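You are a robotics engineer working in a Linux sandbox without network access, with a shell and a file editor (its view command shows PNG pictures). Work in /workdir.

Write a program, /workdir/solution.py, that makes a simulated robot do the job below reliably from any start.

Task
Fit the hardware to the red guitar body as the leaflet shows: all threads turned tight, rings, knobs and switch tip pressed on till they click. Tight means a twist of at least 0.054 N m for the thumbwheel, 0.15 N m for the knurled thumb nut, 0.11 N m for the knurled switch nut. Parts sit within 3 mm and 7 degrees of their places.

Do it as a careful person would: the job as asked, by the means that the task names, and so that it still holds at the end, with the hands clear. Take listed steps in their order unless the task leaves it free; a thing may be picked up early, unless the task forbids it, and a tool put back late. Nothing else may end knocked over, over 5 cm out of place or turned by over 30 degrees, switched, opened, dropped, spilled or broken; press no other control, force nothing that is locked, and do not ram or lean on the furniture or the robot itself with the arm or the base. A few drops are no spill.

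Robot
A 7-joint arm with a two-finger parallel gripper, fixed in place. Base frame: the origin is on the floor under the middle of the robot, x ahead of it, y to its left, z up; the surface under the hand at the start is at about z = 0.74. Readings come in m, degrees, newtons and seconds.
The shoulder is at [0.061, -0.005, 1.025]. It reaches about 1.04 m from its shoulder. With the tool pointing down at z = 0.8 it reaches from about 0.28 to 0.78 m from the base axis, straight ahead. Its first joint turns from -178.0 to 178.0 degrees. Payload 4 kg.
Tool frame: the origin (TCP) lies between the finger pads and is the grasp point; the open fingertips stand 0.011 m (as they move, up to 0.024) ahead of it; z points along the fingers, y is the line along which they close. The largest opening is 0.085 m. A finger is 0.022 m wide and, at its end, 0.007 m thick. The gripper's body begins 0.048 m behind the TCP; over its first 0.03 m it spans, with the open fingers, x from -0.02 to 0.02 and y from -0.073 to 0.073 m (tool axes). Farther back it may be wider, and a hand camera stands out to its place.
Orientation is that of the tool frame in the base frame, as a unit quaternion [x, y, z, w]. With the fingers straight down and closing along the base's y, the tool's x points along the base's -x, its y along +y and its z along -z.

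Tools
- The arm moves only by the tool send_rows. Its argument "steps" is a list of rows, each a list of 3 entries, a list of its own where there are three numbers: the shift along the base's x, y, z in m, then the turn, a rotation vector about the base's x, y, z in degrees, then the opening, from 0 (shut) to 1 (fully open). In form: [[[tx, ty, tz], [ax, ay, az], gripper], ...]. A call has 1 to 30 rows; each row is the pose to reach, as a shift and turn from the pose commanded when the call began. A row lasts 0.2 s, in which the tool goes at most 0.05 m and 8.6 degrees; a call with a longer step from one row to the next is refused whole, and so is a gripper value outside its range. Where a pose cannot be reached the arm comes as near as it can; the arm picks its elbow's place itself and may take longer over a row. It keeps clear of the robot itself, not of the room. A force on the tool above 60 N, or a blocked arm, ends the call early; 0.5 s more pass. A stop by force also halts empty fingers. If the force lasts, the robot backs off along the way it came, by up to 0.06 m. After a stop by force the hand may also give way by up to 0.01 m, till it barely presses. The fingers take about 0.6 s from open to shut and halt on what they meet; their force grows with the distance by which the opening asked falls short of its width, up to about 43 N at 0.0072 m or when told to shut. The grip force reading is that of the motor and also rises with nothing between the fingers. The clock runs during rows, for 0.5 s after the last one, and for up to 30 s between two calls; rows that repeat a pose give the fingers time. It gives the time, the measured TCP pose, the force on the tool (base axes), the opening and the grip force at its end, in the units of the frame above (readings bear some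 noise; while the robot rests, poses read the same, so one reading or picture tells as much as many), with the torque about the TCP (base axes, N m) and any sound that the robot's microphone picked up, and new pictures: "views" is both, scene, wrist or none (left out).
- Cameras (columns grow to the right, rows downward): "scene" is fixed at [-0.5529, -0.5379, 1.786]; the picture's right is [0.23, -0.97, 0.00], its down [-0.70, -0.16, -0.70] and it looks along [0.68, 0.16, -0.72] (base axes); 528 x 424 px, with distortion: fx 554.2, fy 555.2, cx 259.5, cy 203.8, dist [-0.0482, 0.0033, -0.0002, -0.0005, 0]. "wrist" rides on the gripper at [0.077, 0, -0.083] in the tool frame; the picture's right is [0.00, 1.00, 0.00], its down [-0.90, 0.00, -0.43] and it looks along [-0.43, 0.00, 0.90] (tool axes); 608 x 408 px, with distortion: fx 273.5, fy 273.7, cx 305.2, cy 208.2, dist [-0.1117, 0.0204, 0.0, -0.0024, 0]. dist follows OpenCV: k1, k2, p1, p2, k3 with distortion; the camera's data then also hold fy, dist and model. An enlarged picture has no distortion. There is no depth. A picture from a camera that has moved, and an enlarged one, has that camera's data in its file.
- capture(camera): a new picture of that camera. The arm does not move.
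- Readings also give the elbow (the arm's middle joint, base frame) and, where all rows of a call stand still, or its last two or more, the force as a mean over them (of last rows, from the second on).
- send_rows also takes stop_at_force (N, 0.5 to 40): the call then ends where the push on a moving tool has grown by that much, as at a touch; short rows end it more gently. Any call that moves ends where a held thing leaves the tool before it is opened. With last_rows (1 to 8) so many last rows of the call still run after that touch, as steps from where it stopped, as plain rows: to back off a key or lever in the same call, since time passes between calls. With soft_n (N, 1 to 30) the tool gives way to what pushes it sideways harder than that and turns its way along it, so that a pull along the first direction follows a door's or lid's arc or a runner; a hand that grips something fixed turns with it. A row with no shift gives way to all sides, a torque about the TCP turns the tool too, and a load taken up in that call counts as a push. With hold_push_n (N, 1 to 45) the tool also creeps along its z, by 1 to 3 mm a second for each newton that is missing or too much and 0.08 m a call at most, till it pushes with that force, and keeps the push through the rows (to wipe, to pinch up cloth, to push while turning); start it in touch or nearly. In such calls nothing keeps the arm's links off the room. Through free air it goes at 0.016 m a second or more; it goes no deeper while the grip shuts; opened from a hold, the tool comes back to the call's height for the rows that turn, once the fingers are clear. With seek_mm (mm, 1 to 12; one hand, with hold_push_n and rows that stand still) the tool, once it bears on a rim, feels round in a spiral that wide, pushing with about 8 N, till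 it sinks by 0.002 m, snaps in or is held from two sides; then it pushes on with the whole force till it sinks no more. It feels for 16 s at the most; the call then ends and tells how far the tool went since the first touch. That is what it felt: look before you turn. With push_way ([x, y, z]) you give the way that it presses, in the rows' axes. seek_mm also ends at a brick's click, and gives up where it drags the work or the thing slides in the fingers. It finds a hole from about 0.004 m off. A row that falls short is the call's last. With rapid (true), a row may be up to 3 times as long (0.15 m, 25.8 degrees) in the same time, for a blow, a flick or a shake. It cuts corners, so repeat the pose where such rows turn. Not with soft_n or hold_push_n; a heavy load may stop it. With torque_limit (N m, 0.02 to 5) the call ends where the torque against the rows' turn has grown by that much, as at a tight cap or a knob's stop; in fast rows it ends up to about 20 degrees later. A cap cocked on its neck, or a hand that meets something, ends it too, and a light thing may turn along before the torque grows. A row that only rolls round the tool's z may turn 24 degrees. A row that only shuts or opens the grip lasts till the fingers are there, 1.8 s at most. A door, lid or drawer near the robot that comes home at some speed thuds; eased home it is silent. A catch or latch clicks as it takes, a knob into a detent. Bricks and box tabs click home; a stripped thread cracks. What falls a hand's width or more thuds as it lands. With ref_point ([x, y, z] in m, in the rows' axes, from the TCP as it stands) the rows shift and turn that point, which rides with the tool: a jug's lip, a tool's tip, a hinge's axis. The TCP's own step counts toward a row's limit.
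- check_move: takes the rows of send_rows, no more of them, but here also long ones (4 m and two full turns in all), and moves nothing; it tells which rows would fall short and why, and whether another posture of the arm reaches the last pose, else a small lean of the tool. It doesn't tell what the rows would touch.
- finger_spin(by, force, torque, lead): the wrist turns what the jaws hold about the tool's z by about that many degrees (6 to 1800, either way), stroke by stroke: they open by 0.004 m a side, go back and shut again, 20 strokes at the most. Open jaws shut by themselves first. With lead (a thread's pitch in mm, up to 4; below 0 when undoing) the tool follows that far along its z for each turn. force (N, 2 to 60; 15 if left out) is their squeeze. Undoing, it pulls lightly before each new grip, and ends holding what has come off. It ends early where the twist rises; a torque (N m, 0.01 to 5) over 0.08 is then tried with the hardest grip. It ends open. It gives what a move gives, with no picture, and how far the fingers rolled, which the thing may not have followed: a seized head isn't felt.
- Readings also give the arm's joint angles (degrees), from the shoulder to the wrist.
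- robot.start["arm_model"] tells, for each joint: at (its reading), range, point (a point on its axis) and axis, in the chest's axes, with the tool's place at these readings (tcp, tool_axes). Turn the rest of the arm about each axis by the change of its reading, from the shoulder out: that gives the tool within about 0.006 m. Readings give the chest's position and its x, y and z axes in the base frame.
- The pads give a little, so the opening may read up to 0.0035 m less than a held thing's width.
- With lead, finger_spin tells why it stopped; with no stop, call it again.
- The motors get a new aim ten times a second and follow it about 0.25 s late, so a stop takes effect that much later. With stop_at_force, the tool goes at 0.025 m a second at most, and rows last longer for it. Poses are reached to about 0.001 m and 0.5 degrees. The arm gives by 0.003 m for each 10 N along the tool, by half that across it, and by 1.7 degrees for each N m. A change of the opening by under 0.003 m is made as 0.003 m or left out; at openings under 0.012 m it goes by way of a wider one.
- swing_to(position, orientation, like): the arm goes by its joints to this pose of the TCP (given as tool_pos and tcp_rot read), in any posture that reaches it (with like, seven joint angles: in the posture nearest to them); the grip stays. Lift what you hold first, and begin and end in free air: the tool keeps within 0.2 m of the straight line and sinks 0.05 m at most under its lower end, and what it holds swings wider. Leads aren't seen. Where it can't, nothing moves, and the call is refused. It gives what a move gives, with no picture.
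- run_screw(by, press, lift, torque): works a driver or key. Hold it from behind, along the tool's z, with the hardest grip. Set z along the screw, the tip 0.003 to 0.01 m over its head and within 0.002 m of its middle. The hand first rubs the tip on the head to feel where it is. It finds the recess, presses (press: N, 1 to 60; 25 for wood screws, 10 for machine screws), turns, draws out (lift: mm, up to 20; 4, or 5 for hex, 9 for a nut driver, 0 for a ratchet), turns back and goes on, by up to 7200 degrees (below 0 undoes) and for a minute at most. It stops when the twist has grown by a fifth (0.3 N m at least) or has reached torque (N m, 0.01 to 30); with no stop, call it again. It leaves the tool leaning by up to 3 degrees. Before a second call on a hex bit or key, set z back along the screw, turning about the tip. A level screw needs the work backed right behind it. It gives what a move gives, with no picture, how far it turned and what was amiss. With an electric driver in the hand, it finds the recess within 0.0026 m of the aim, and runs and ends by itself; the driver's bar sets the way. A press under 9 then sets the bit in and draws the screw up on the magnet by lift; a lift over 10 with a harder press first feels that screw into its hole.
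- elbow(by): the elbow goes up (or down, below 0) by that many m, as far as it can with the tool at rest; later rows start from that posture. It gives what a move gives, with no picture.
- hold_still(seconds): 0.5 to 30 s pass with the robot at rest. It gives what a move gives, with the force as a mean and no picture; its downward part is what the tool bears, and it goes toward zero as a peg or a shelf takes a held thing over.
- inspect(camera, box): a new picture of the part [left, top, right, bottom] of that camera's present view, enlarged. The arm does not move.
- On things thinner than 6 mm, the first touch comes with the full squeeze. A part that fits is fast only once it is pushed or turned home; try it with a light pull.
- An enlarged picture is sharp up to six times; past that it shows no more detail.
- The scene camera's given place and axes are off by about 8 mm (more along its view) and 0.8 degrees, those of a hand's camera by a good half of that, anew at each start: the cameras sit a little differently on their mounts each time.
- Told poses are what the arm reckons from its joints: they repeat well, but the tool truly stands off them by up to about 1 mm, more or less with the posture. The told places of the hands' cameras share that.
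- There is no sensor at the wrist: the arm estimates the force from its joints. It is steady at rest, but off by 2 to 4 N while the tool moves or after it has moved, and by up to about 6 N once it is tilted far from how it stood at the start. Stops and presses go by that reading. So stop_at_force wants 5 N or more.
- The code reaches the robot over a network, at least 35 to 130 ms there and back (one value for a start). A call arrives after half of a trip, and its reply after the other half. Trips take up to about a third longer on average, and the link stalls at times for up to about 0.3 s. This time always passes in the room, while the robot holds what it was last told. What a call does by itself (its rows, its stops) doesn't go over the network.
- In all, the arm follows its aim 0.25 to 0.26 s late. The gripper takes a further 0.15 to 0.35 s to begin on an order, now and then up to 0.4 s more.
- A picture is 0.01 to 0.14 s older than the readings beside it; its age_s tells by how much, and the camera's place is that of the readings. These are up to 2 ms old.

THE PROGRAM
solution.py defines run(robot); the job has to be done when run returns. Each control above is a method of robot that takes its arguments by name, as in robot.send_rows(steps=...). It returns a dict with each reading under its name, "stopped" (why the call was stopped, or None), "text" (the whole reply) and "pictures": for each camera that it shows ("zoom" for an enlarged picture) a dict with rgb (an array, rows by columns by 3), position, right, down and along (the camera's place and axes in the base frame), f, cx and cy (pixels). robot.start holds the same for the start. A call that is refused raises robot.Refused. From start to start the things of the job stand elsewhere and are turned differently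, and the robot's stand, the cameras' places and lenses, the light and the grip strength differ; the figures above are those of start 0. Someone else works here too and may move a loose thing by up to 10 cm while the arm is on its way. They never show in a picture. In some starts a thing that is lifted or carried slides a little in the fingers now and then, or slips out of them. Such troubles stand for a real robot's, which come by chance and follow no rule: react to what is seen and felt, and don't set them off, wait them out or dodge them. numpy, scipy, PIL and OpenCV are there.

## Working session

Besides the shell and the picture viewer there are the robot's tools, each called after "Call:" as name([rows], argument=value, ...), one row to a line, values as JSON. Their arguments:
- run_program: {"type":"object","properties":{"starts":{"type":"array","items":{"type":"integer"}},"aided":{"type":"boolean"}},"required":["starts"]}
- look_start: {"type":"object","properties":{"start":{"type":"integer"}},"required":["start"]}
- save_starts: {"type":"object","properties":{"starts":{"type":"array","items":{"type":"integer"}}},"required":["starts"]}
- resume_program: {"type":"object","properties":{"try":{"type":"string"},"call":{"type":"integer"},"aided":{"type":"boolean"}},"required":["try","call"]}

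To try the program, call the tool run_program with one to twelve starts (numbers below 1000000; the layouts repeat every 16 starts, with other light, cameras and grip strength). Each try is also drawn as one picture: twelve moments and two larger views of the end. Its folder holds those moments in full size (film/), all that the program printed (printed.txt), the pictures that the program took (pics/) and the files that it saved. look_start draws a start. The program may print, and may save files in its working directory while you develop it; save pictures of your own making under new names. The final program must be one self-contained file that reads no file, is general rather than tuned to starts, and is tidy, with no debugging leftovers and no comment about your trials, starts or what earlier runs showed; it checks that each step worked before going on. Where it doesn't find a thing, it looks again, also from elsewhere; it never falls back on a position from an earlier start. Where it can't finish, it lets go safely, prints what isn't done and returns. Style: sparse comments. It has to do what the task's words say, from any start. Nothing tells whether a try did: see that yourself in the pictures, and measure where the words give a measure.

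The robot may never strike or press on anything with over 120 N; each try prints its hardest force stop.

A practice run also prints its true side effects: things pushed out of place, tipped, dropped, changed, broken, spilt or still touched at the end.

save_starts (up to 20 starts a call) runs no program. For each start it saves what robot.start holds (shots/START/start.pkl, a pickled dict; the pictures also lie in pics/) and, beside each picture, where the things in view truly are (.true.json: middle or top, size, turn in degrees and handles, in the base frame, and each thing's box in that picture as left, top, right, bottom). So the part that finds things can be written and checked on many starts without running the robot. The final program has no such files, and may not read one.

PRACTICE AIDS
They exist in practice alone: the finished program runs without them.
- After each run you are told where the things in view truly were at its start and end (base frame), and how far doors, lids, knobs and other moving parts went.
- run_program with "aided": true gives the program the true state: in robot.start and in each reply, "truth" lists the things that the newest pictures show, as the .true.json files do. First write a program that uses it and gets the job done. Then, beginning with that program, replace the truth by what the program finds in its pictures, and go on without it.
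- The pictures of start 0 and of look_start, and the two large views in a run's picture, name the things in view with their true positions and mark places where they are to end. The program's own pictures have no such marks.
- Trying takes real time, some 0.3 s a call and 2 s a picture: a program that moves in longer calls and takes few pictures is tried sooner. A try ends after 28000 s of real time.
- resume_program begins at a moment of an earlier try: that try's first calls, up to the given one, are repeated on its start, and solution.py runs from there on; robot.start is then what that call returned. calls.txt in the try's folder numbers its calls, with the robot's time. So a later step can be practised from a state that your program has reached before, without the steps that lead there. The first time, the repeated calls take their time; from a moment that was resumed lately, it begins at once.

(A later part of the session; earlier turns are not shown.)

```bash
cd /workdir && cat src/87_fitting.py
```

```text
# ---------------------------------------------------------------- the job

# The fingers turn a nut by sweep degrees a stroke, their tips so many mm above the body and offset from its axis.
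Stroke = namedtuple("Stroke", "tips offset sweep")
Thread = namedtuple("Thread", "turns torque first last")
WHEEL_THREAD = Thread(3, 0.14, Stroke(1.8, 0, 210), Stroke(1.8, 0, 210))
SWITCH_THREAD = Thread(6, 0.2, Stroke(3.5, 0, 210), Stroke(3.5, 0, 210))
STUD_THREAD = Thread(6, 0.25, Stroke(18.2, 0, 210), Stroke(12.5, 3, 34))


class Job:
    """A part's place on the body; heights (mm) of the fitting's top, and of the part's foot when put on and when home."""

    def __init__(self, name, kind, at, entry, rest, home, thread=None):
        self.name, self.kind, self.at, self.thread = name, kind, at, thread
        self.seat, self.depth, self.play = level(np.r_[at, home] * MM), (entry - home) * MM, (rest - home) * MM
        self.press = rest > home and not thread


JOBS = ([Job("thumbwheel", WHEEL, at, 19.1, 5.4, 3.1, WHEEL_THREAD) for at in POSTS]
        + [Job("switch washer", WASHER, SWITCH, 21, 0, 0), Job("tailpiece", TAILPIECE, (-133, 0), 21.1, 2.1, 2.1),
           Job("switch nut", SWITCH_NUT, SWITCH, 21, 8.1, 2, SWITCH_THREAD)]
        + [Job("thumb nut", THUMB_NUT, at, 21.1, 17.7, 10, STUD_THREAD) for at in STUDS]
        + [Job("pad", PAD, at, 0, -20, -20) for at in CAVITIES]
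        + [Job(f"{colour} pickup", PICKUP, at, 0, -12, -12) for colour, at in zip(("black", "silver"), CAVITIES)]
        + [Job("ring", RING, at, 10, 1.6, 0) for at in CAVITIES]
        + [Job("pickguard", GUARD, (48.8, -73.3), 13.2, 7, 7), Job("bridge", BRIDGE, (-89, 0), 19.1, 8.1, 8.1),
           Job("switch tip", TIP, SWITCH, 21, 13.5, 12)]
        + [Job(f"{colour} knob", KNOB, at, 12.2, 3.8, 2.3) for colour, at in zip(("black", "black", "gold", "gold"), POTS)])


class Fitter(Handler):
    """Fits the parts one by one."""

    def choose(self, job):
        """The easiest part to take among those that suit; the dark ones of a kind are fitted first."""
        while job.kind in self.missing:
            self.search(job.kind)
        self.glance_round()
        wanted = sum(other.name == job.name for other in JOBS[len(self.fitted):])
        parts = sorted((part for part in self.loose if part.kind is job.kind), key=lambda part: part.colour[0])
        for part in parts:
            if apart(part.pose, self.body @ job.seat) < job.kind.radius + job.depth:
                return part
        return min(parts[:wanted], key=lambda part: -5 * part.on_body + min(
            (grip.cost for grip in grips(part, self.relief(part), self.hand)), default=99))

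    def hindrance(self, part, place):
        """A loose part that must be moved before this one can be taken and brought to its place."""
        for other in self.loose:
            if other is not part and other.on_body and other.gap_to(place) < 0.022:
                return other
        self.study(part)
        return self.neighbour_to_move(part)

    def seat_under(self, job, part):
        """The job's seat, turned as the part is, if the part already lies on its fitting."""
        seat, corners = self.body @ job.seat, job.kind.corners
        turn = heading((inverse(seat) @ part.pose)[:3, 0])
        seat = seat @ about(2, turn - wrapped(turn, job.kind.period) if job.kind.period else turn)
        off = carried(inverse(seat) @ part.pose, corners) - corners
        sunk = job.kind is PAD and np.abs(off[:, :2]).max() < 0.008 and part.middle[2] < self.body[2, 3]
        if sunk or np.abs(off[:, :2]).max() < 0.0018 and off[:, 2].max() < job.play + 0.0025:
            return seat

    def put_on(self, job):
        """Gets a suitable part onto its fitting, changing the grip as need be; tells whether it was not there yet."""
        for _ in range(10):
            if not self.held:
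                part = self.choose(job)
                seat = self.seat_under(job, part)
                self.returns += seat is not None
                if seat is not None and (self.returns % 2 or not job.play):
                    self.loose.remove(part)
                    self.placed, part.pose = part, seat
                    return False
                place = Part(job.kind, self.body @ job.seat)
                target = self.hindrance(part, place) or part
                target.hinders = [] if target is part else [(part, 0.045), (place, 0.026)]
                self.grasp(target, self.approach(target))
                part.views = []
                if seat is not None and target is part and job.kind.reversible:
                    raise self.upside_down()
            if self.grip.final and not self.held.hinders:
                seat = self.insert(job)
                if job.press and tilt_of(self.hand.pose) < 10:
                    self.hand.press(job.play + 0.0006)
                self.placed = Part(job.kind, seat)
                self.let_go(0.007)
                return True
            self.failed_grips.append(self.grip.tool)
            self.set_aside()
        raise Setback(f"the {job.name} cannot be taken upright")

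    def sight_body(self, at):
        """The body's pose as the fittings near a place show it from here."""
        def near(p):
            return np.hypot(*np.subtract(p, at)) < 60
        solids = sum((FITTINGS[place] for place in FITTINGS if near(place)), [])
        solids += [Solid(circle(job.kind.width / MM, *job.at), *(job.seat[2, 3] + np.r_[0, job.kind.height]) / MM)
                   for job in JOBS[:len(self.fitted)] if job.thread and near(job.at)]
        shape = Shape(solids, [rim for place, rim in RIMS.items() if near(place)])
        points = np.vstack([solid.corners for solid in shape.solids] + [p for p, _ in shape.marks])
        view = self.look(carried(self.body, padded(points, 0.006)))
        view.screens.append((self.held.kind.shape, view.tool @ self.held.pose))
        fits = [refine([view], shape, self.body, (doubt, doubt, 0.01, 0.01, 0.01, 0.01), frame(np.r_[at, 0] * MM))
                for doubt in (0.6, 2.5)]
        score, body = max(((support([view], shape, fit) - 0.15 * i, fit) for i, fit in enumerate(fits)),
                          key=lambda fit: fit[0])
        if score > 0.55 and apart(body, self.body) > 0.0012:
            self.move_body(body)
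        return body if score > 0.45 else self.body

    def insert(self, job):
        """Lowers the held part onto its fitting as far as it or the fingers will go; gives its seat."""
        hand, relief, part = self.hand, self.relief(), self.held

        def tool(body, turn, height=0.0):
            return lifted(body @ job.seat @ about(2, turn) @ inverse(part.pose), height)
        cost, turn = min((self.strain(relief, tool(self.body, turn), 0.008)[0], turn)
                         for turn in range(0, 360, job.kind.period or 10))
        if cost == np.inf:
            raise self.spoiled("cannot be brought to its place in this grip")
        above = tool(self.body, turn, job.depth + 0.014)
        aside = (-0.02, 0, 0) if job.kind.radius < 0.015 else (-0.03, job.kind.width / 2 + 0.018, 0)
        aside = frame(carried(level((0, 0, 0), heading(above[:3, 0])), aside)) @ above
        headroom = max(self.headroom(relief, T) for T in hand.path([aside, above]))
        self.travel(lifted(aside, headroom))
        self.check_hold()
        body, relief = self.sight_body(job.at), self.relief()
        hand.line(tool(body, turn, job.depth + 0.014 + headroom))
        hand.settle(tool(body, turn, job.depth + 0.002))
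        rise = max(-0.001, relief.intrusion(tool(body, turn), (hand.width, hand.width + 0.006)) + 0.0008)
        stop = max(rise, job.play)
        enough = stop + np.clip((job.depth - stop) / 2, 0.002, 0.003)
        self.feel_hold()
        hand.clicked = False
        height = rise + hand.lower(tool(body, turn, rise))
        for _ in range(3):
            if height > enough and job.kind is not PAD:
                hand.seek()
                height = rise + hand.pose[2, 3] - tool(body, turn, rise)[2, 3]
        self.feel_hold()
        slid_through = job.thread and height < 0.3 * job.play
        if job.kind is PAD or height < enough and not slid_through:
            return body @ job.seat @ about(2, turn)
        hand.line(tool(body, turn, job.depth + 0.01), 0.005)
        if slid_through:
            raise self.upside_down()
        part.misses += 1
        raise Setback(f"the {job.name} did not go on") if part.misses % 2 else self.spoiled("does not go on")

    def wring(self, job, tool):
        """Whether the nut bears its torque."""
        hand = self.hand
        hand.settle(tool)
        outcome = hand.ask("finger_spin", by=14, torque=job.thread.torque, lead=0.05)
        hand.open(hand.order)
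        return "rose to the torque" in str(outcome)

    def tighten(self, job, fresh):
        """Runs a nut down its thread in long strokes, then with the fingers deep beside it till it is tight."""
        hand, across = self.hand, self.body[:3, 1]
        turns, _, first, last = job.thread
        wide, shut = job.kind.width + 0.007, job.kind.width - 0.003

        def tool(stroke, turn):
            axis = np.r_[self.placed.pose[:2, 3], self.body[2, 3] + stroke.tips * MM + fingertip(job.kind.width)]
            return level(axis, turn) @ pointing(across * np.copysign(stroke.offset * MM, job.at[1]), heading(across))

        def turning(stroke, turn):
            now = wrapped(heading(hand.pose[:3, 0]) - heading(across))
            return [tool(stroke, a) for a in np.linspace(now, turn, 3 + int(abs(turn - now) / (8 if stroke.offset else 23)))]

        def twist(stroke, **limit):
            hand.roll(turning(stroke, stroke.sweep / 2), wide)
            return hand.roll(turning(stroke, -stroke.sweep / 2), shut, **limit)

        def get_round(stroke):
            hand.order = wide
            self.travel(lifted(tool(stroke, 0), 0.025))
            hand.settle(lifted(tool(stroke, 0), 0.019))
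            return hand.lower(tool(stroke, 0)) < 0.002
        left, tight = 360 * turns, False
        if not get_round(first if fresh else last):
            return False
        if fresh:
            for _ in range(int(0.8 * left / first.sweep)):
                twist(first)
                left -= first.sweep
            if first != last:
                hand.roll(turning(first, 0), wide)
                if not get_round(last):
                    return False
        for count in range(360 * turns // last.sweep + 15):
            if twist(last, torque_limit=0.33) or count >= left // last.sweep:
                turn = 6 + (10 if last.offset else 15) * (1 - count % 3)
                hand.roll(turning(last, turn), wide)
                tight = all(self.wring(job, tool(last, turn)) for _ in range(2))
                if tight:
                    break
        hand.line(lifted(hand.pose, 0.035), 0.01)
        hand.ask("elbow", by=0.2)
        return tight

    def touch(self, job, seat):
        """Sets the fingertips on a placed part; gives the tool's pose where it would be seated."""
        hand = self.hand
        hand.order = (PICKUP.width + 0.005) * (job.kind is RING)
        tool = pointing(carried(seat, UP * job.kind.height) + UP * fingertip(hand.order), heading(self.body[:3, 1]))
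        above = lifted(tool, max(0.025, job.depth + 0.008))
        self.travel(above)
        hand.settle(lifted(above, -0.006))
        hand.lower(lifted(tool, -0.004))
        return tool

    def press(self, job, seat):
        """Presses a part home with the fingertips."""
        hand, tool = self.hand, self.touch(job, seat)
        if job.kind is RING:
            hand.open(PICKUP.width + 0.0015)
        hand.press(0.01)
        if job.kind is RING:
            hand.open(PICKUP.width + 0.005)
        hand.line(lifted(tool, 0.035), 0.01)

    def tamp(self, job, seat):
        """Whether a pad is felt on its cavity's floor, after pushes on its middle and its ends if need be."""
        hand = self.hand
        for y in (0, -0.022, 0.022, 0):
            tool = self.touch(job, seat @ frame([0, y, 0]))
            if hand.pose[2, 3] > tool[2, 3] + 0.0012:
                hand.lower(lifted(tool, -0.004), 15)
            error = hand.pose[2, 3] - tool[2, 3]
            hand.line(lifted(tool, 0.045), 0.01)
            if y == 0 and not 0.002 < error < job.depth - 0.003:
                return abs(error) < 0.002
        return False

    def sits(self, job, leeway=0.0):
        """Whether the placed part is seen on its seat, or at most leeway above it."""
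        for yaw in (0, 50, -50):
            if yaw > 0:
                self.check_body()
            seat = self.placed.pose
            if yaw:
                self.travel(self.viewpoint(seat[:3, 3], 0.19, yaw, 0))
            view = self.view_of(seat, job.kind, 0.012)
            view.screens.append((CAVITY_WALLS, self.body))
            pose = refine([view], job.kind.shape, lifted(seat, leeway / 2), (0.4, 0.4, 2.5, 1, 1, 0.5))
            x, y, z = carried(inverse(seat), pose[:3, 3])
            if (support([view], job.kind.shape, pose) > 0.6 and np.hypot(x, y) < 0.0025
                    and -0.003 < z < leeway + 0.0025 and tilt_of(pose) < 5):
                return True
        return False

    def fit(self, job):
        hand = self.hand
        fresh = not self.placed and self.put_on(job)
        part, seen = self.placed, bool(self.placed.views)
        for _ in range(2):
            if job.press and not hand.clicked and (seen or self.sits(job, 0.005)):
                self.press(job, part.pose)
        fast = self.tighten(job, fresh) if job.thread else hand.clicked or not job.press
        if fast and job.kind is THUMB_NUT:
            self.check_body()
        done = fast and (self.tamp(job, part.pose) if job.kind is PAD else seen or self.sits(job))
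        self.placed = None
        if not done:
            raise self.lost(part, "is not in its place" if fast else "is not fast")
        self.fitted.append(part)
        hand.clicked, self.failed_grips, self.returns = False, [], 0

    def recover(self):
        """Comes free after a setback."""
        hand = self.hand
        if self.grip:
            self.failed_grips.append(self.grip.tool)
        hand.unload()
        if self.slipped:
            print(f"Also, {self.lost(self.held, 'has slipped out of the fingers')}.")
        if self.held:
            hand.line(hand.within_reach(lifted(hand.pose, 0.01)), 0.01)
        else:
            self.let_go()
        if hand.flipped:
            hand.unflip()
        if self.loose and not self.held:
            self.check_body()

    def persist(self, step, *arguments):
        """Repeats a step after setbacks, now and then taking stock of the whole bench."""
        for attempt in range(40):
            self.mind_time()
            try:
                if attempt:
                    self.recover()
                if attempt % 5 == 4 and self.loose and not (self.held or self.placed):
                    self.take_stock()
                return step(*arguments)
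            except Setback as setback:
                print(f"Setback: {setback}.")
        raise Defeat("too many setbacks in a row")

    def withdraw(self):
        """Lays down what is still held and takes the hand away."""
        hand = self.hand
        if self.held:
            try:
                self.set_aside()
            except Setback:
                hand.line(lifted(hand.pose, -0.15), 0.005, stop_at_force=7)
                self.let_go()
        hand.line(hand.within_reach(lifted(hand.pose, 0.08)))
```

```bash
cd /workdir && cat src/47_hunt.py src/45_find.py && cat dev/e21.py dev/e22.py dev/e10.py && cat mk.sh && cat dev/sub.py
```

```text
# ---------------------------------------------------------------- finding a part that has tumbled

def attitudes(kind):
    """Ways in which a part can be tipped against a line of sight, and how likely they are."""
    rolls = range(-45, 46, 15) if kind is GUARD else range(0, 91 if kind.reversible else 181, 15)
    pitches = range(-42, 43, 14) if kind.period else (0,)
    return [(about(0, pitch) @ about(1, roll) @ inverse(kind.middle), 1 - 0.004 * abs(pitch))
            for roll, pitch in product(rolls, pitches)]


def distinct(kind, poses, count):
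    """The first few poses that differ from each other."""
    ends = [(0, 0, 0), (0, 0, kind.height)] + [(0, y * kind.length / 2, 0) for y in (-1, 1) if kind.period]
    kept = []
    for pose in poses:
        marks = carried(pose, ends)
        if all(np.linalg.norm(marks[:, None] - other, axis=2).min(1).max() > 0.003 + kind.radius / 10
               or pose[:3, 2] @ known[:3, 2] < 0.95 for known, other in kept):
            kept.append((pose, marks))
            if len(kept) == count:
                break
    return [pose for pose, _ in kept]


class Hunt:
    """Searches a view from above for a part in any attitude, among known parts."""

    def __init__(self, view, kind, relief, known):
        self.view, self.kind, self.relief, self.eye = view, kind, relief, view.camera[:3, 3]
        self.turn, self.full = np.degrees(0.001 / kind.radius), len(kind.shape.edges(UP)[0])
        self.familiar = np.zeros(view.clear.shape, np.uint8)
        scenery = [(BODY_FEATURES, relief.body, 1), (BODY_LINES, relief.body, 2), (TABLE_LINES, relief.table, 2)]
        for shape, pose, margin in scenery + [(part.kind.shape, part.pose, 1) for part in known]:
            radius = round(margin * MM * view.f / (self.eye[2] - pose[2, 3]))
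            for u, v in np.clip(view.project(self.edges(shape, pose)), -99, 9999).round().astype(int).tolist():
                cv2.circle(self.familiar, (u, v), radius, 1, -1)

    def edges(self, shape, pose):
        return carried(pose, shape.edges(carried(inverse(pose), self.eye))[0])

    def explained(self, points):
        i = np.clip(self.view.project(points).round(), 0, self.view.size - 1).astype(int)
        return self.familiar[i[..., 1], i[..., 0]]

    def strange_edges(self, points):
        rgb, seen = self.view.rectified(points)
        strength = np.hypot(*(np.linalg.norm(cv2.Sobel(rgb, cv2.CV_32F, *d), axis=2) for d in ((1, 0), (0, 1))))
        crest = strength / (cv2.dilate(strength, np.ones((3, 3))) + 1e-6)
        return edge_field(rgb, seen, soft=5) * np.sqrt(crest) * (1 - 0.75 * self.explained(points))

    def plausible(self, pose):
        """Whether the colours inside a pose's outline could be the part's, and it is not a drawing on the leaflet."""
        kind = self.kind
        if self.relief.behind_leaflet(carried(pose, UP * kind.height / 2)):
            return False
        scale = (0.9, 0.91, 1) if kind is RING else (0.8, 0.8, 0.6)
        rgb, seen = self.view.rectified(carried(pose, kind.shape.solids[0].upper[::3] * scale))
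        if not seen.any() or np.mean(red(rgb[seen].T)) > 0.3:
            return False
        return kind.tint is None or kind.tint(np.median(rgb[seen], 0))

    def glimpses(self, centre, half):
        """Rough poses within half of a point, the likeliest first."""
        kind = self.kind
        ground = self.relief.heights(grid(*(c + np.linspace(-half, half, 25) for c in centre[:2])), 0)
        heights = np.array([np.percentile(ground, 97) + 0.012 + kind.radius / 3, ground.min() + 0.003])
        facing = frame(self.eye, rotation(arc(UP, unit(self.eye - centre))))
        near, far = (self.eye[2] - heights) / facing[2, 2]
        depths = np.linspace(near, far, int(2 + (far - near) / min(0.025, 0.0007 / kind.radius)))
        step = np.clip(kind.radius / 16, 0.0006, 0.0018)
        radius, inner = int(1.1 * np.hypot(kind.radius, kind.height / 2) / step) + 3, int(half / step)
        n = fft.next_fast_len(2 * (inner + radius) + 1)
        span = (np.arange(n) - inner - radius) * step
        planes = [facing @ frame(-depth * UP) for depth in depths]
        spectra = fft.fft2(np.complex64([self.strange_edges(carried(plane, grid(span, span))) for plane in planes]))
        peaks = []
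        for attitude, odds in attitudes(kind):
            points, tangents = kind.shape.edges(carried(inverse(attitude), UP * depths.mean()))
            points, tangents = carried(attitude, points), tangents @ attitude[:3, :3].T
            broadside = np.abs(tangents[:, 2]) < 0.85
            points, tangents = (points / (1 - points[:, 2:] / depths.mean()))[broadside], tangents[broadside]
            for yaw in np.arange(0, 360, np.degrees(1.8 * step / kind.radius) if kind.period else 12):
                turn = about(2, yaw)
                template = edge_template(carried(turn, points), carried(turn, tangents), step, radius)
                scores = fft.ifft2(spectra * np.conj(fft.fft2(template, (n, n)))).real
                scores = scores[:, :2 * inner + 1, :2 * inner + 1]
                i, row, col = np.unravel_index(scores.argmax(), scores.shape)
                pose = planes[i] @ frame(np.r_[col - inner, row - inner, 0] * step) @ turn @ attitude
                peaks.append((scores.max() * odds * len(points) ** 0.3, pose))
        return (pose for _, pose in sorted(peaks, key=lambda peak: -peak[0]) if self.plausible(pose))

    def merit(self, views, pose, weight=1.0):
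        """The evidence of a pose's edges, less where it is buried, afloat or on known edges."""
        kind, slack = self.kind, 0.004 if len(views) > 1 else 0.015
        corners, edges = carried(pose, kind.corners), self.edges(kind.shape, pose)
        buried = np.mean(self.relief.heights(corners, 0) - corners[:, 2] > slack)
        afloat = max(0.0, -self.relief.depth(carried(pose, kind.inside), 3) - slack)
        borrowed = max(0.0, self.explained(edges).mean() - 0.45)
        hits = edge_hits(views, kind.shape, pose, 1.5)
        share = min(len(hits) / len(views) / self.full, 1.3) ** weight
        return 0.35 + (hits.mean() - 0.35) * share - 0.5 * buried - 20 * afloat - borrowed if len(hits) > 15 else 0.0

    def grounded(self, pose):
        """Poses flat on the ground that the view could take for this one."""
        kind, middle = self.kind, carried(pose, UP * self.kind.height / 2)
        if kind.period:
            yaw = heading(pose[:3, 1]) - 90
        else:
            yaw = heading(pose[:3, 2])
        floors = np.percentile(self.relief.heights(carried(pose, kind.inside), 0), (30, 80), method="lower")
        for floor, lying, turn in product(set(floors.round(3)), kind.postures[:3 - kind.reversible], (0, 180)):
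            if not turn or posture(lying) == 1 and not kind.reversible or kind.period == 360:
                z = floor + (lying @ kind.middle)[2, 3]
                spot = self.eye + (middle - self.eye) * (z - self.eye[2]) / (middle[2] - self.eye[2])
                yield level(np.r_[spot[:2], floor], yaw + turn) @ lying

    def narrowed(self, views, poses, spread, count):
        """The best few of the poses, fitted with a spread along and across the line of sight."""
        def fitted(pose):
            sight = rotation(arc(UP, unit(self.eye - pose[:3, 3])))
            return refine(views, self.kind.shape, pose, spread, self.kind.middle @ frame(rot=pose[:3, :3].T @ sight))
        return distinct(self.kind, sorted(map(fitted, poses), key=lambda pose: -self.merit(views, pose)), count)

    def suspects(self, centre, half):
        """Groups of likely poses, one for each spot that is worth a closer look."""
        poses = distinct(self.kind, self.glimpses(centre, half), 40)
        poses = self.narrowed([self.view], poses, (0.7, 0.7, 4, 5, 5, self.turn), 20)
        while poses and self.merit([self.view], poses[0], 0.3) > 0.5:
            close = [np.linalg.norm((pose - poses[0])[:2, 3]) < 0.025 for pose in poses]
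            yield [pose for pose, near in zip(poses, close) if near]
            poses = [pose for pose, near in zip(poses, close) if not near]

    def confirmed(self, poses, side_views):
        """The part in the pose that views from the side bear out best."""
        views = [self.view] + side_views
        flat = distinct(self.kind, [flat for pose in poses[:4] for flat in self.grounded(pose)], 16)
        poses = (self.narrowed(views, poses, (0.7, 0.7, 6, 3, 3, self.turn / 2), 5)
                 + self.narrowed(views, flat, (2, 2, 1, 1, 1, self.turn), 3))
        pose, = self.narrowed(views, poses, (1, 1, 1.5, 6, 6, self.turn), 1)
        centre, back = pose @ self.kind.middle, inverse(self.kind.middle)
        poses = [centre @ about(1, roll) @ back for roll in range(0, 360, 30 if self.kind in (BRIDGE, TAILPIECE) else 180)]
        for count in (3, 1):
            poses = self.narrowed(views, poses, (1, 1, 1, 6, 6, self.turn), count) + [pose]
        pose = max(poses, key=lambda pose: self.merit(views, pose))
        part = Part(self.kind, self.kind.plain(pose), views)
        part.views, part.score = views, self.merit(views, pose, 0.3) * self.plausible(pose)
        return part


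# ---------------------------------------------------------------- finding parts

class Part:
    """A thing of some kind, where it was last seen; sided where its two like faces have been told apart."""

    def __init__(self, kind, pose, views=(), likeness=1.0):
        self.kind, self.pose, self.views, self.misses, self.hinders, self.sided = kind, pose, [], 0, [], False
        if views:
            self.score = (likeness + support(views, kind.shape, pose)) / 2
            self.colour = colour_of(views, kind, pose)

    @property
    def middle(self):
        return carried(self.pose, UP * self.kind.height / 2)

    @property
    def on_body(self):
        return self.middle[2] > TABLE_Z + 0.025

    def at(self, pose):
        twin = copy(self)
        twin.pose = pose
        return twin

    def gap_to(self, other):
        """The distance between the two parts' outlines as seen from above."""
        a, b = (carried(part.pose, part.kind.corners)[:, :2] for part in (self, other))
        hull = cv2.convexHull(np.float32((a[:, None] - b).reshape(-1, 2) / MM))
        return -cv2.pointPolygonTest(hull, (0, 0), True) * MM

    def lies_on(self, other):
        own, others = (carried(part.pose, part.kind.corners)[:, 2] for part in (self, other))
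        return own.min() > others.max() - 0.002 and self.gap_to(other) < -self.kind.width / 2

    def clashes(self, other):
        """Whether the two sightings cannot both be true."""
        kinds = {self.kind, other.kind}
        if len(kinds) > 1 and (kinds & set(RESTS) or RING in kinds and not kinds & {PAD, PICKUP}):
            return False
        small, large = sorted((self, other), key=lambda part: part.kind.radius)
        outline = carried(large.pose, large.kind.corners)[:, :2] / MM
        inside = cv2.pointPolygonTest(cv2.convexHull(np.float32(outline)), tuple(small.middle[:2] / MM), True)
        return inside > -0.2 * small.kind.width / MM


def mosaic_edges(views, points):
    field = np.zeros(points.shape[:2], np.complex64)
    for view in views:
        rgb, seen = view.rectified(points)
        if seen.any():
            edges = edge_field(rgb, seen, soft=5)
            field = np.where(np.abs(edges) > np.abs(field), edges, field)
    return field


def colour_of(views, kind, pose):
    """Median colour of a part's upper side."""
    scale = {RING: (0.9, 0.91, 1), TIP: (0.5, 0.5, 0.5)}.get(kind, (0.82, 0.82, 1))
    points = carried(pose, kind.shape.solids[0].upper * scale)
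    colours = np.vstack([rgb[seen] for rgb, seen in (view.rectified(points) for view in views)])
    return np.median(colours, 0) if len(colours) else np.full(3, np.nan)


def candidates(views, kind, region, half, count):
    """Likely poses of a kind lying within half (x, y) of a level frame on the surface."""
    step = np.clip(kind.radius / 18, 0.0006, 0.0016)
    points, tangents = kind.shape.edges(carried(inverse(kind.lying), 10 * UP))
    points, tangents = carried(kind.lying, points), tangents @ kind.lying[:3, :3].T
    z = 0.006 if kind is TIP else kind.shape.solids[0].z1 * MM
    face = (np.abs(points[:, 2] - z) < (0.01 if kind is TIP else 0.001)) & (np.abs(tangents[:, 2]) < 0.7)
    period = 180 if kind in RESTS else 360 if kind is TIP else kind.period
    yaws = np.arange(0, period or 1, np.degrees(1.6 * step / kind.radius))
    radius = int(kind.radius / step) + 3
    templates = [edge_template(carried(about(2, a), points[face]), carried(about(2, a), tangents[face]), step, radius)
                 for a in yaws]
    xs, ys = (np.arange(-h - kind.radius, h + kind.radius, step) for h in half)
    field = mosaic_edges(views, carried(region, grid(xs, ys, z + kind.perch)))
    best, turn = np.full(field.shape, -1.0), np.zeros(field.shape)
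    for yaw, score in zip(yaws, correlate(field, templates)):
        turn[score > best] = yaw
        best = np.maximum(best, score)
    found = []
    while len(found) < count and best.max() > 0.4:
        row, col = divmod(best.argmax(), len(xs))
        pose = region @ level([xs[col], ys[row], kind.perch], turn[row, col]) @ kind.lying
        if kind.tint is None or kind.tint(colour_of(views, kind, pose)):
            found.append((best.max(), pose))
        cv2.circle(best, (int(col), int(row)), int(0.008 / step), -1.0, -1)
    return found


def fit_part(views, kind, pose, floor, leeway):
    """Fits a loose part: flat on the floor or on a rest, unless a tilted pose does better by the leeway."""
    pose = kind.plain(pose)
    lying = kind.postures[posture(pose)]
    axes = kind.middle @ frame(rot=lying[:3, :3].T)
    centre = pose @ axes
    turn = min(8.0, np.degrees(0.001 / kind.radius)) if kind.period or posture(pose) == 1 else 0
    snug = (1, 1, 0.25, 0.1, 0.1, turn)
    lowest = min(floor, carried(pose, kind.corners)[:, 2].min()) - 0.001

    def flat(z, yaw=0):
        return level(np.r_[centre[:2, 3], floor + z], heading(centre[:3, 0]) + yaw) @ lying

    def rated(start, spread, bonus):
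        fit = refine(views, kind.shape, start, spread, axes)
        sunk = max(0.0, lowest - carried(fit, kind.corners)[:, 2].min())
        return support(views, kind.shape, fit) + bonus - 0.1 * sunk / MM, fit
    fits = [rated(flat(z), snug, leeway - z) for z in ((0, 0.0013, 0.008) if kind.perch else (0,))]
    if kind in RESTS or kind is TIP:
        fits.append(rated(flat(0, 180), snug, leeway))
    if kind not in RESTS and max(merit for merit, _ in fits) < 0.97:
        fits.append(rated(pose, (1, 1, 2, 3, 3, turn), 0))
        for a in np.arange(6 * (kind in (WHEEL, WASHER))) * np.pi / 3:
            tipped = nudge(np.radians(25 if kind is WHEEL else 12) * np.r_[0, 0, 0, np.cos(a), np.sin(a), 0])
            fits.append(rated(flat(0.004) @ axes @ tipped @ inverse(axes), (0.7, 0.7, 1, 5, 5, 0), 0))
    return kind.plain(max(fits, key=lambda fit: fit[0])[1])


def sightings(views, kinds, region, half, leeway=0.3):
    found = []
    for kind in kinds:
        for likeness, pose in candidates(views, kind, region, half, kind.count + 1):
            if likeness > 0.45:
                found.append(Part(kind, fit_part(views, kind, pose, region[2, 3], leeway), views, likeness))
    return found


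def sifted(found, known=()):
    """The best sightings that agree with each other, with what is known and with the number of each kind."""
    kept = list(known)
    for part in sorted(found, key=lambda p: -p.score):
        have = sum(other.kind is part.kind for other in kept)
        if part.score > 0.6 and have < part.kind.count and not any(part.clashes(other) for other in kept):
            kept.append(part)
    return kept[len(known):]
JOBS[:]=[JOBS[0],JOBS[1],JOBS[15]]
PATIENCE=1700
_survey=Fitter.survey
def _sv(f,*a):
    _survey(f,*a)
    if a or getattr(f,'staged',0): return
    f.staged=1;hand=f.hand
    rng=np.random.default_rng(int(abs(f.robot.start['tool_pos'][0]*1e6)))
    def dropat(kind,spot):
        for _ in range(3):
            try:
                part=next(p for p in f.loose if p.kind is kind)
                f.grasp(part,f.approach(part))
                T=frame(spot-carried(hand.pose,part.middle))@hand.pose
                T=lifted(T,f.headroom(f.relief(),T)-.006)
                f.travel(T);f.let_go();print('DROP',kind.name,carried(inverse(f.table),spot)*1e3);return
            except (Setback,StopIteration) as e:
                print('staging failed',e);f.recover()
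                if kind in f.missing: f.search(kind)
    spot=carried(f.table,[rng.uniform(.118,.15),-rng.uniform(.046,.053),.01] if rng.random()<.7 else [rng.uniform(.152,.16),.046,.01])
    dropat(TIP,spot);f.last_seen=spot;f.search(TIP)
    ring=min((p for p in f.loose if p.kind is RING),key=lambda p:np.linalg.norm(p.middle[:2]))
    spot=carried(ring.pose,[rng.uniform(-.008,.008),rng.uniform(-.022,.022),.004])
    dropat(WHEEL,spot);f.last_seen=spot;f.loose.remove(ring)
Fitter.survey=_sv
SEED=7
_init=Fitter.__init__
def _i(s,robot):
    _init(s,robot);wall=int(abs(robot.start['tool_pos'][0]*1e4))%2;print('MODE','wall' if wall else 'random')
    exec('PATIENCE=4400\nARM=[None,None,0,set()]\n_grasp=Fitter.grasp\ndef _g(s,part,grip):\n    if ARM[1] is None: ARM[1]=np.random.default_rng(int(abs(s.robot.start[\'tool_pos\'][0]*1e6)+abs(s.robot.start[\'tool_pos\'][1]*1e4)+globals().get(\'SEED\',0)))\n    ARM[0]=None;_grasp(s,part,grip)\n    if ARM[1].random()<globals().get(\'ODDS\',.33) and s.hand.reply[\'clock\']<3300 and len(s.fitted) not in ARM[3]: ARM[0]=ARM[1].uniform(0,7)\nFitter.grasp=_g\n_send=Hand.send\ndef _s(s,poses,openings=None,**o):\n    f=s.robot.bench\n    if ARM[0] is None or not f.held or o or openings: return _send(s,poses,openings,**o)\n    def gap(T): return min(-cv2.pointPolygonTest(np.float32(BODY_OUTLINE),tuple(p[:2]*1e3),True) for p in carried(inverse(f.body)@T@f.held.pose,f.held.kind.corners[::3]))\n    all_=[s.pose]+list(poses);g=[gap(T) for T in all_]\n    k=next((i for i in range(len(poses)) if g[i]>ARM[0]>=g[i+1]),None)\n    if k is None: return _send(s,poses)\n    t=(g[k]-ARM[0])/(g[k]-g[k+1]);T=all_[k].copy();T[:3,3]+=t*(all_[k+1]-all_[k])[:3,3]\n    ARM[0]=None;ARM[3].add(len(f.fitted));w=s.width\n    if _send(s,list(poses[:k])+[T,T]): return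 s.reply[\'stopped\']\n    _send(s,[s.pose]*2,[min(w+.008,.085)]*2);_send(s,[s.pose]*3);ARM[2]+=1\n    print(\'DROP\',f.held.kind.name,carried(inverse(f.table),s.pose[:3,3])*1e3,f"t={s.reply[\'clock\']:.0f} w={s.width*1e3:.0f}")\n    s.reply[\'stopped\']=\'the held thing left the tool\';return s.reply[\'stopped\']\nHand.send=_s\n' if wall else 'PATIENCE=4600\nARM=[None,None,0]\n_grasp=Fitter.grasp\ndef _g(s,part,grip):\n    if ARM[1] is None: ARM[1]=np.random.default_rng(int(abs(s.robot.start[\'tool_pos\'][0]*1e6)+abs(s.robot.start[\'tool_pos\'][1]*1e4)+globals().get(\'SEED\',0)))\n    ARM[0]=None;_grasp(s,part,grip)\n    if ARM[1].random()<globals().get(\'ODDS\',.3) and s.hand.reply[\'clock\']<3600: ARM[0]=int(ARM[1].integers(1,30))\nFitter.grasp=_g\n_send=Hand.send\ndef _s(s,poses,openings=None,**o):\n    f=s.robot.bench\n    if ARM[0] is None or not f.held or o or openings: return _send(s,poses,openings,**o)\n    if len(poses)<ARM[0]: ARM[0]-=len(poses);return _send(s,poses)\n    k=ARM[0];ARM[0]=None;w=s.width;more=poses[k:k+1] or poses[k-1:k]\n    _send(s,poses[:k]+more,[s.order]*max(0,k-2)+[min(w+.006,.085)]*min(3,k+1))\n    if s.width<w+.003: _send(s,[s.pose]*2,[min(w+.006,.085)]*2)\n    _send(s,[s.pose]*3);ARM[2]+=1\n    print(\'DROP\',f.held.kind.name,carried(inverse(f.table),s.pose[:3,3])*1e3,f"t={s.reply[\'clock\']:.0f} w={s.width*1e3:.0f}")\n    s.reply[\'stopped\']=\'the held thing left the tool\';return s.reply[\'stopped\']\nHand.send=_s\n',globals())
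Fitter.__init__=_i
_rough=rough_body
def rough_body(v):
    r=_rough(v);print('rough',round(float(r[0]),2));return r
_loc=locate_body
def locate_body(*a,**k):
    r=_loc(*a,**k);print('loc',round(float(r[0]),2),end=' ');return r
_cal=calibrate
def calibrate(*a):
    r=_cal(*a);print('cal',round(r[2]*1e3,2));return r
def run(robot):
    R=Traced(robot);f=Fitter(R);R.bench=f;hand=f.hand
    try:
        if 'STATE' in globals(): restore(f,STATE)
        else:
            f.persist(f.find_body);f.persist(f.survey);print([(p.kind.name,round(float(p.score),2)) for p in f.loose],f.leaflet,'MISSING',[k.name for k in f.missing]);mark(f,'surveyed')
        for job in JOBS[len(f.fitted):globals().get('LIMIT')]:
            print('=====',job.name,job.at)
            f.persist(f.fit,job);mark(f,'done')
    except Exception: _tb.print_exc(file=_sys.stdout)
    try:
        f.withdraw()
        for x in (-.11,.06):
            hand.order=.085;f.travel(hand.aimed(carried(f.body,[x,0,0]),.3,heading(f.body[:3,1]),15));hand.look(carried(f.body,box([x-.1,x+.1],[-.13,.13],[0])))
    except Exception: _tb.print_exc(file=_sys.stdout)
    dump()
    print(' '*3000);print('FITTED',len(f.fitted))
#!/bin/bash
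cd /workdir; cat src/*.py "$@" > solution.py; python3 -c "import ast;ast.parse(open('solution.py').read())"
def sub(p,*pairs):
    s=open('/workdir/'+p).read()
    for a,b in pairs:
        assert a in s,(p,a);s=s.replace(a,b)
    open('/workdir/'+p,'w').write(s)
def between(p,a,b,new):
    s=open('/workdir/'+p).read();i=s.index(a);j=s.index(b,i) if b else len(s)
    open('/workdir/'+p,'w').write(s[:i]+new+s[j:])
```

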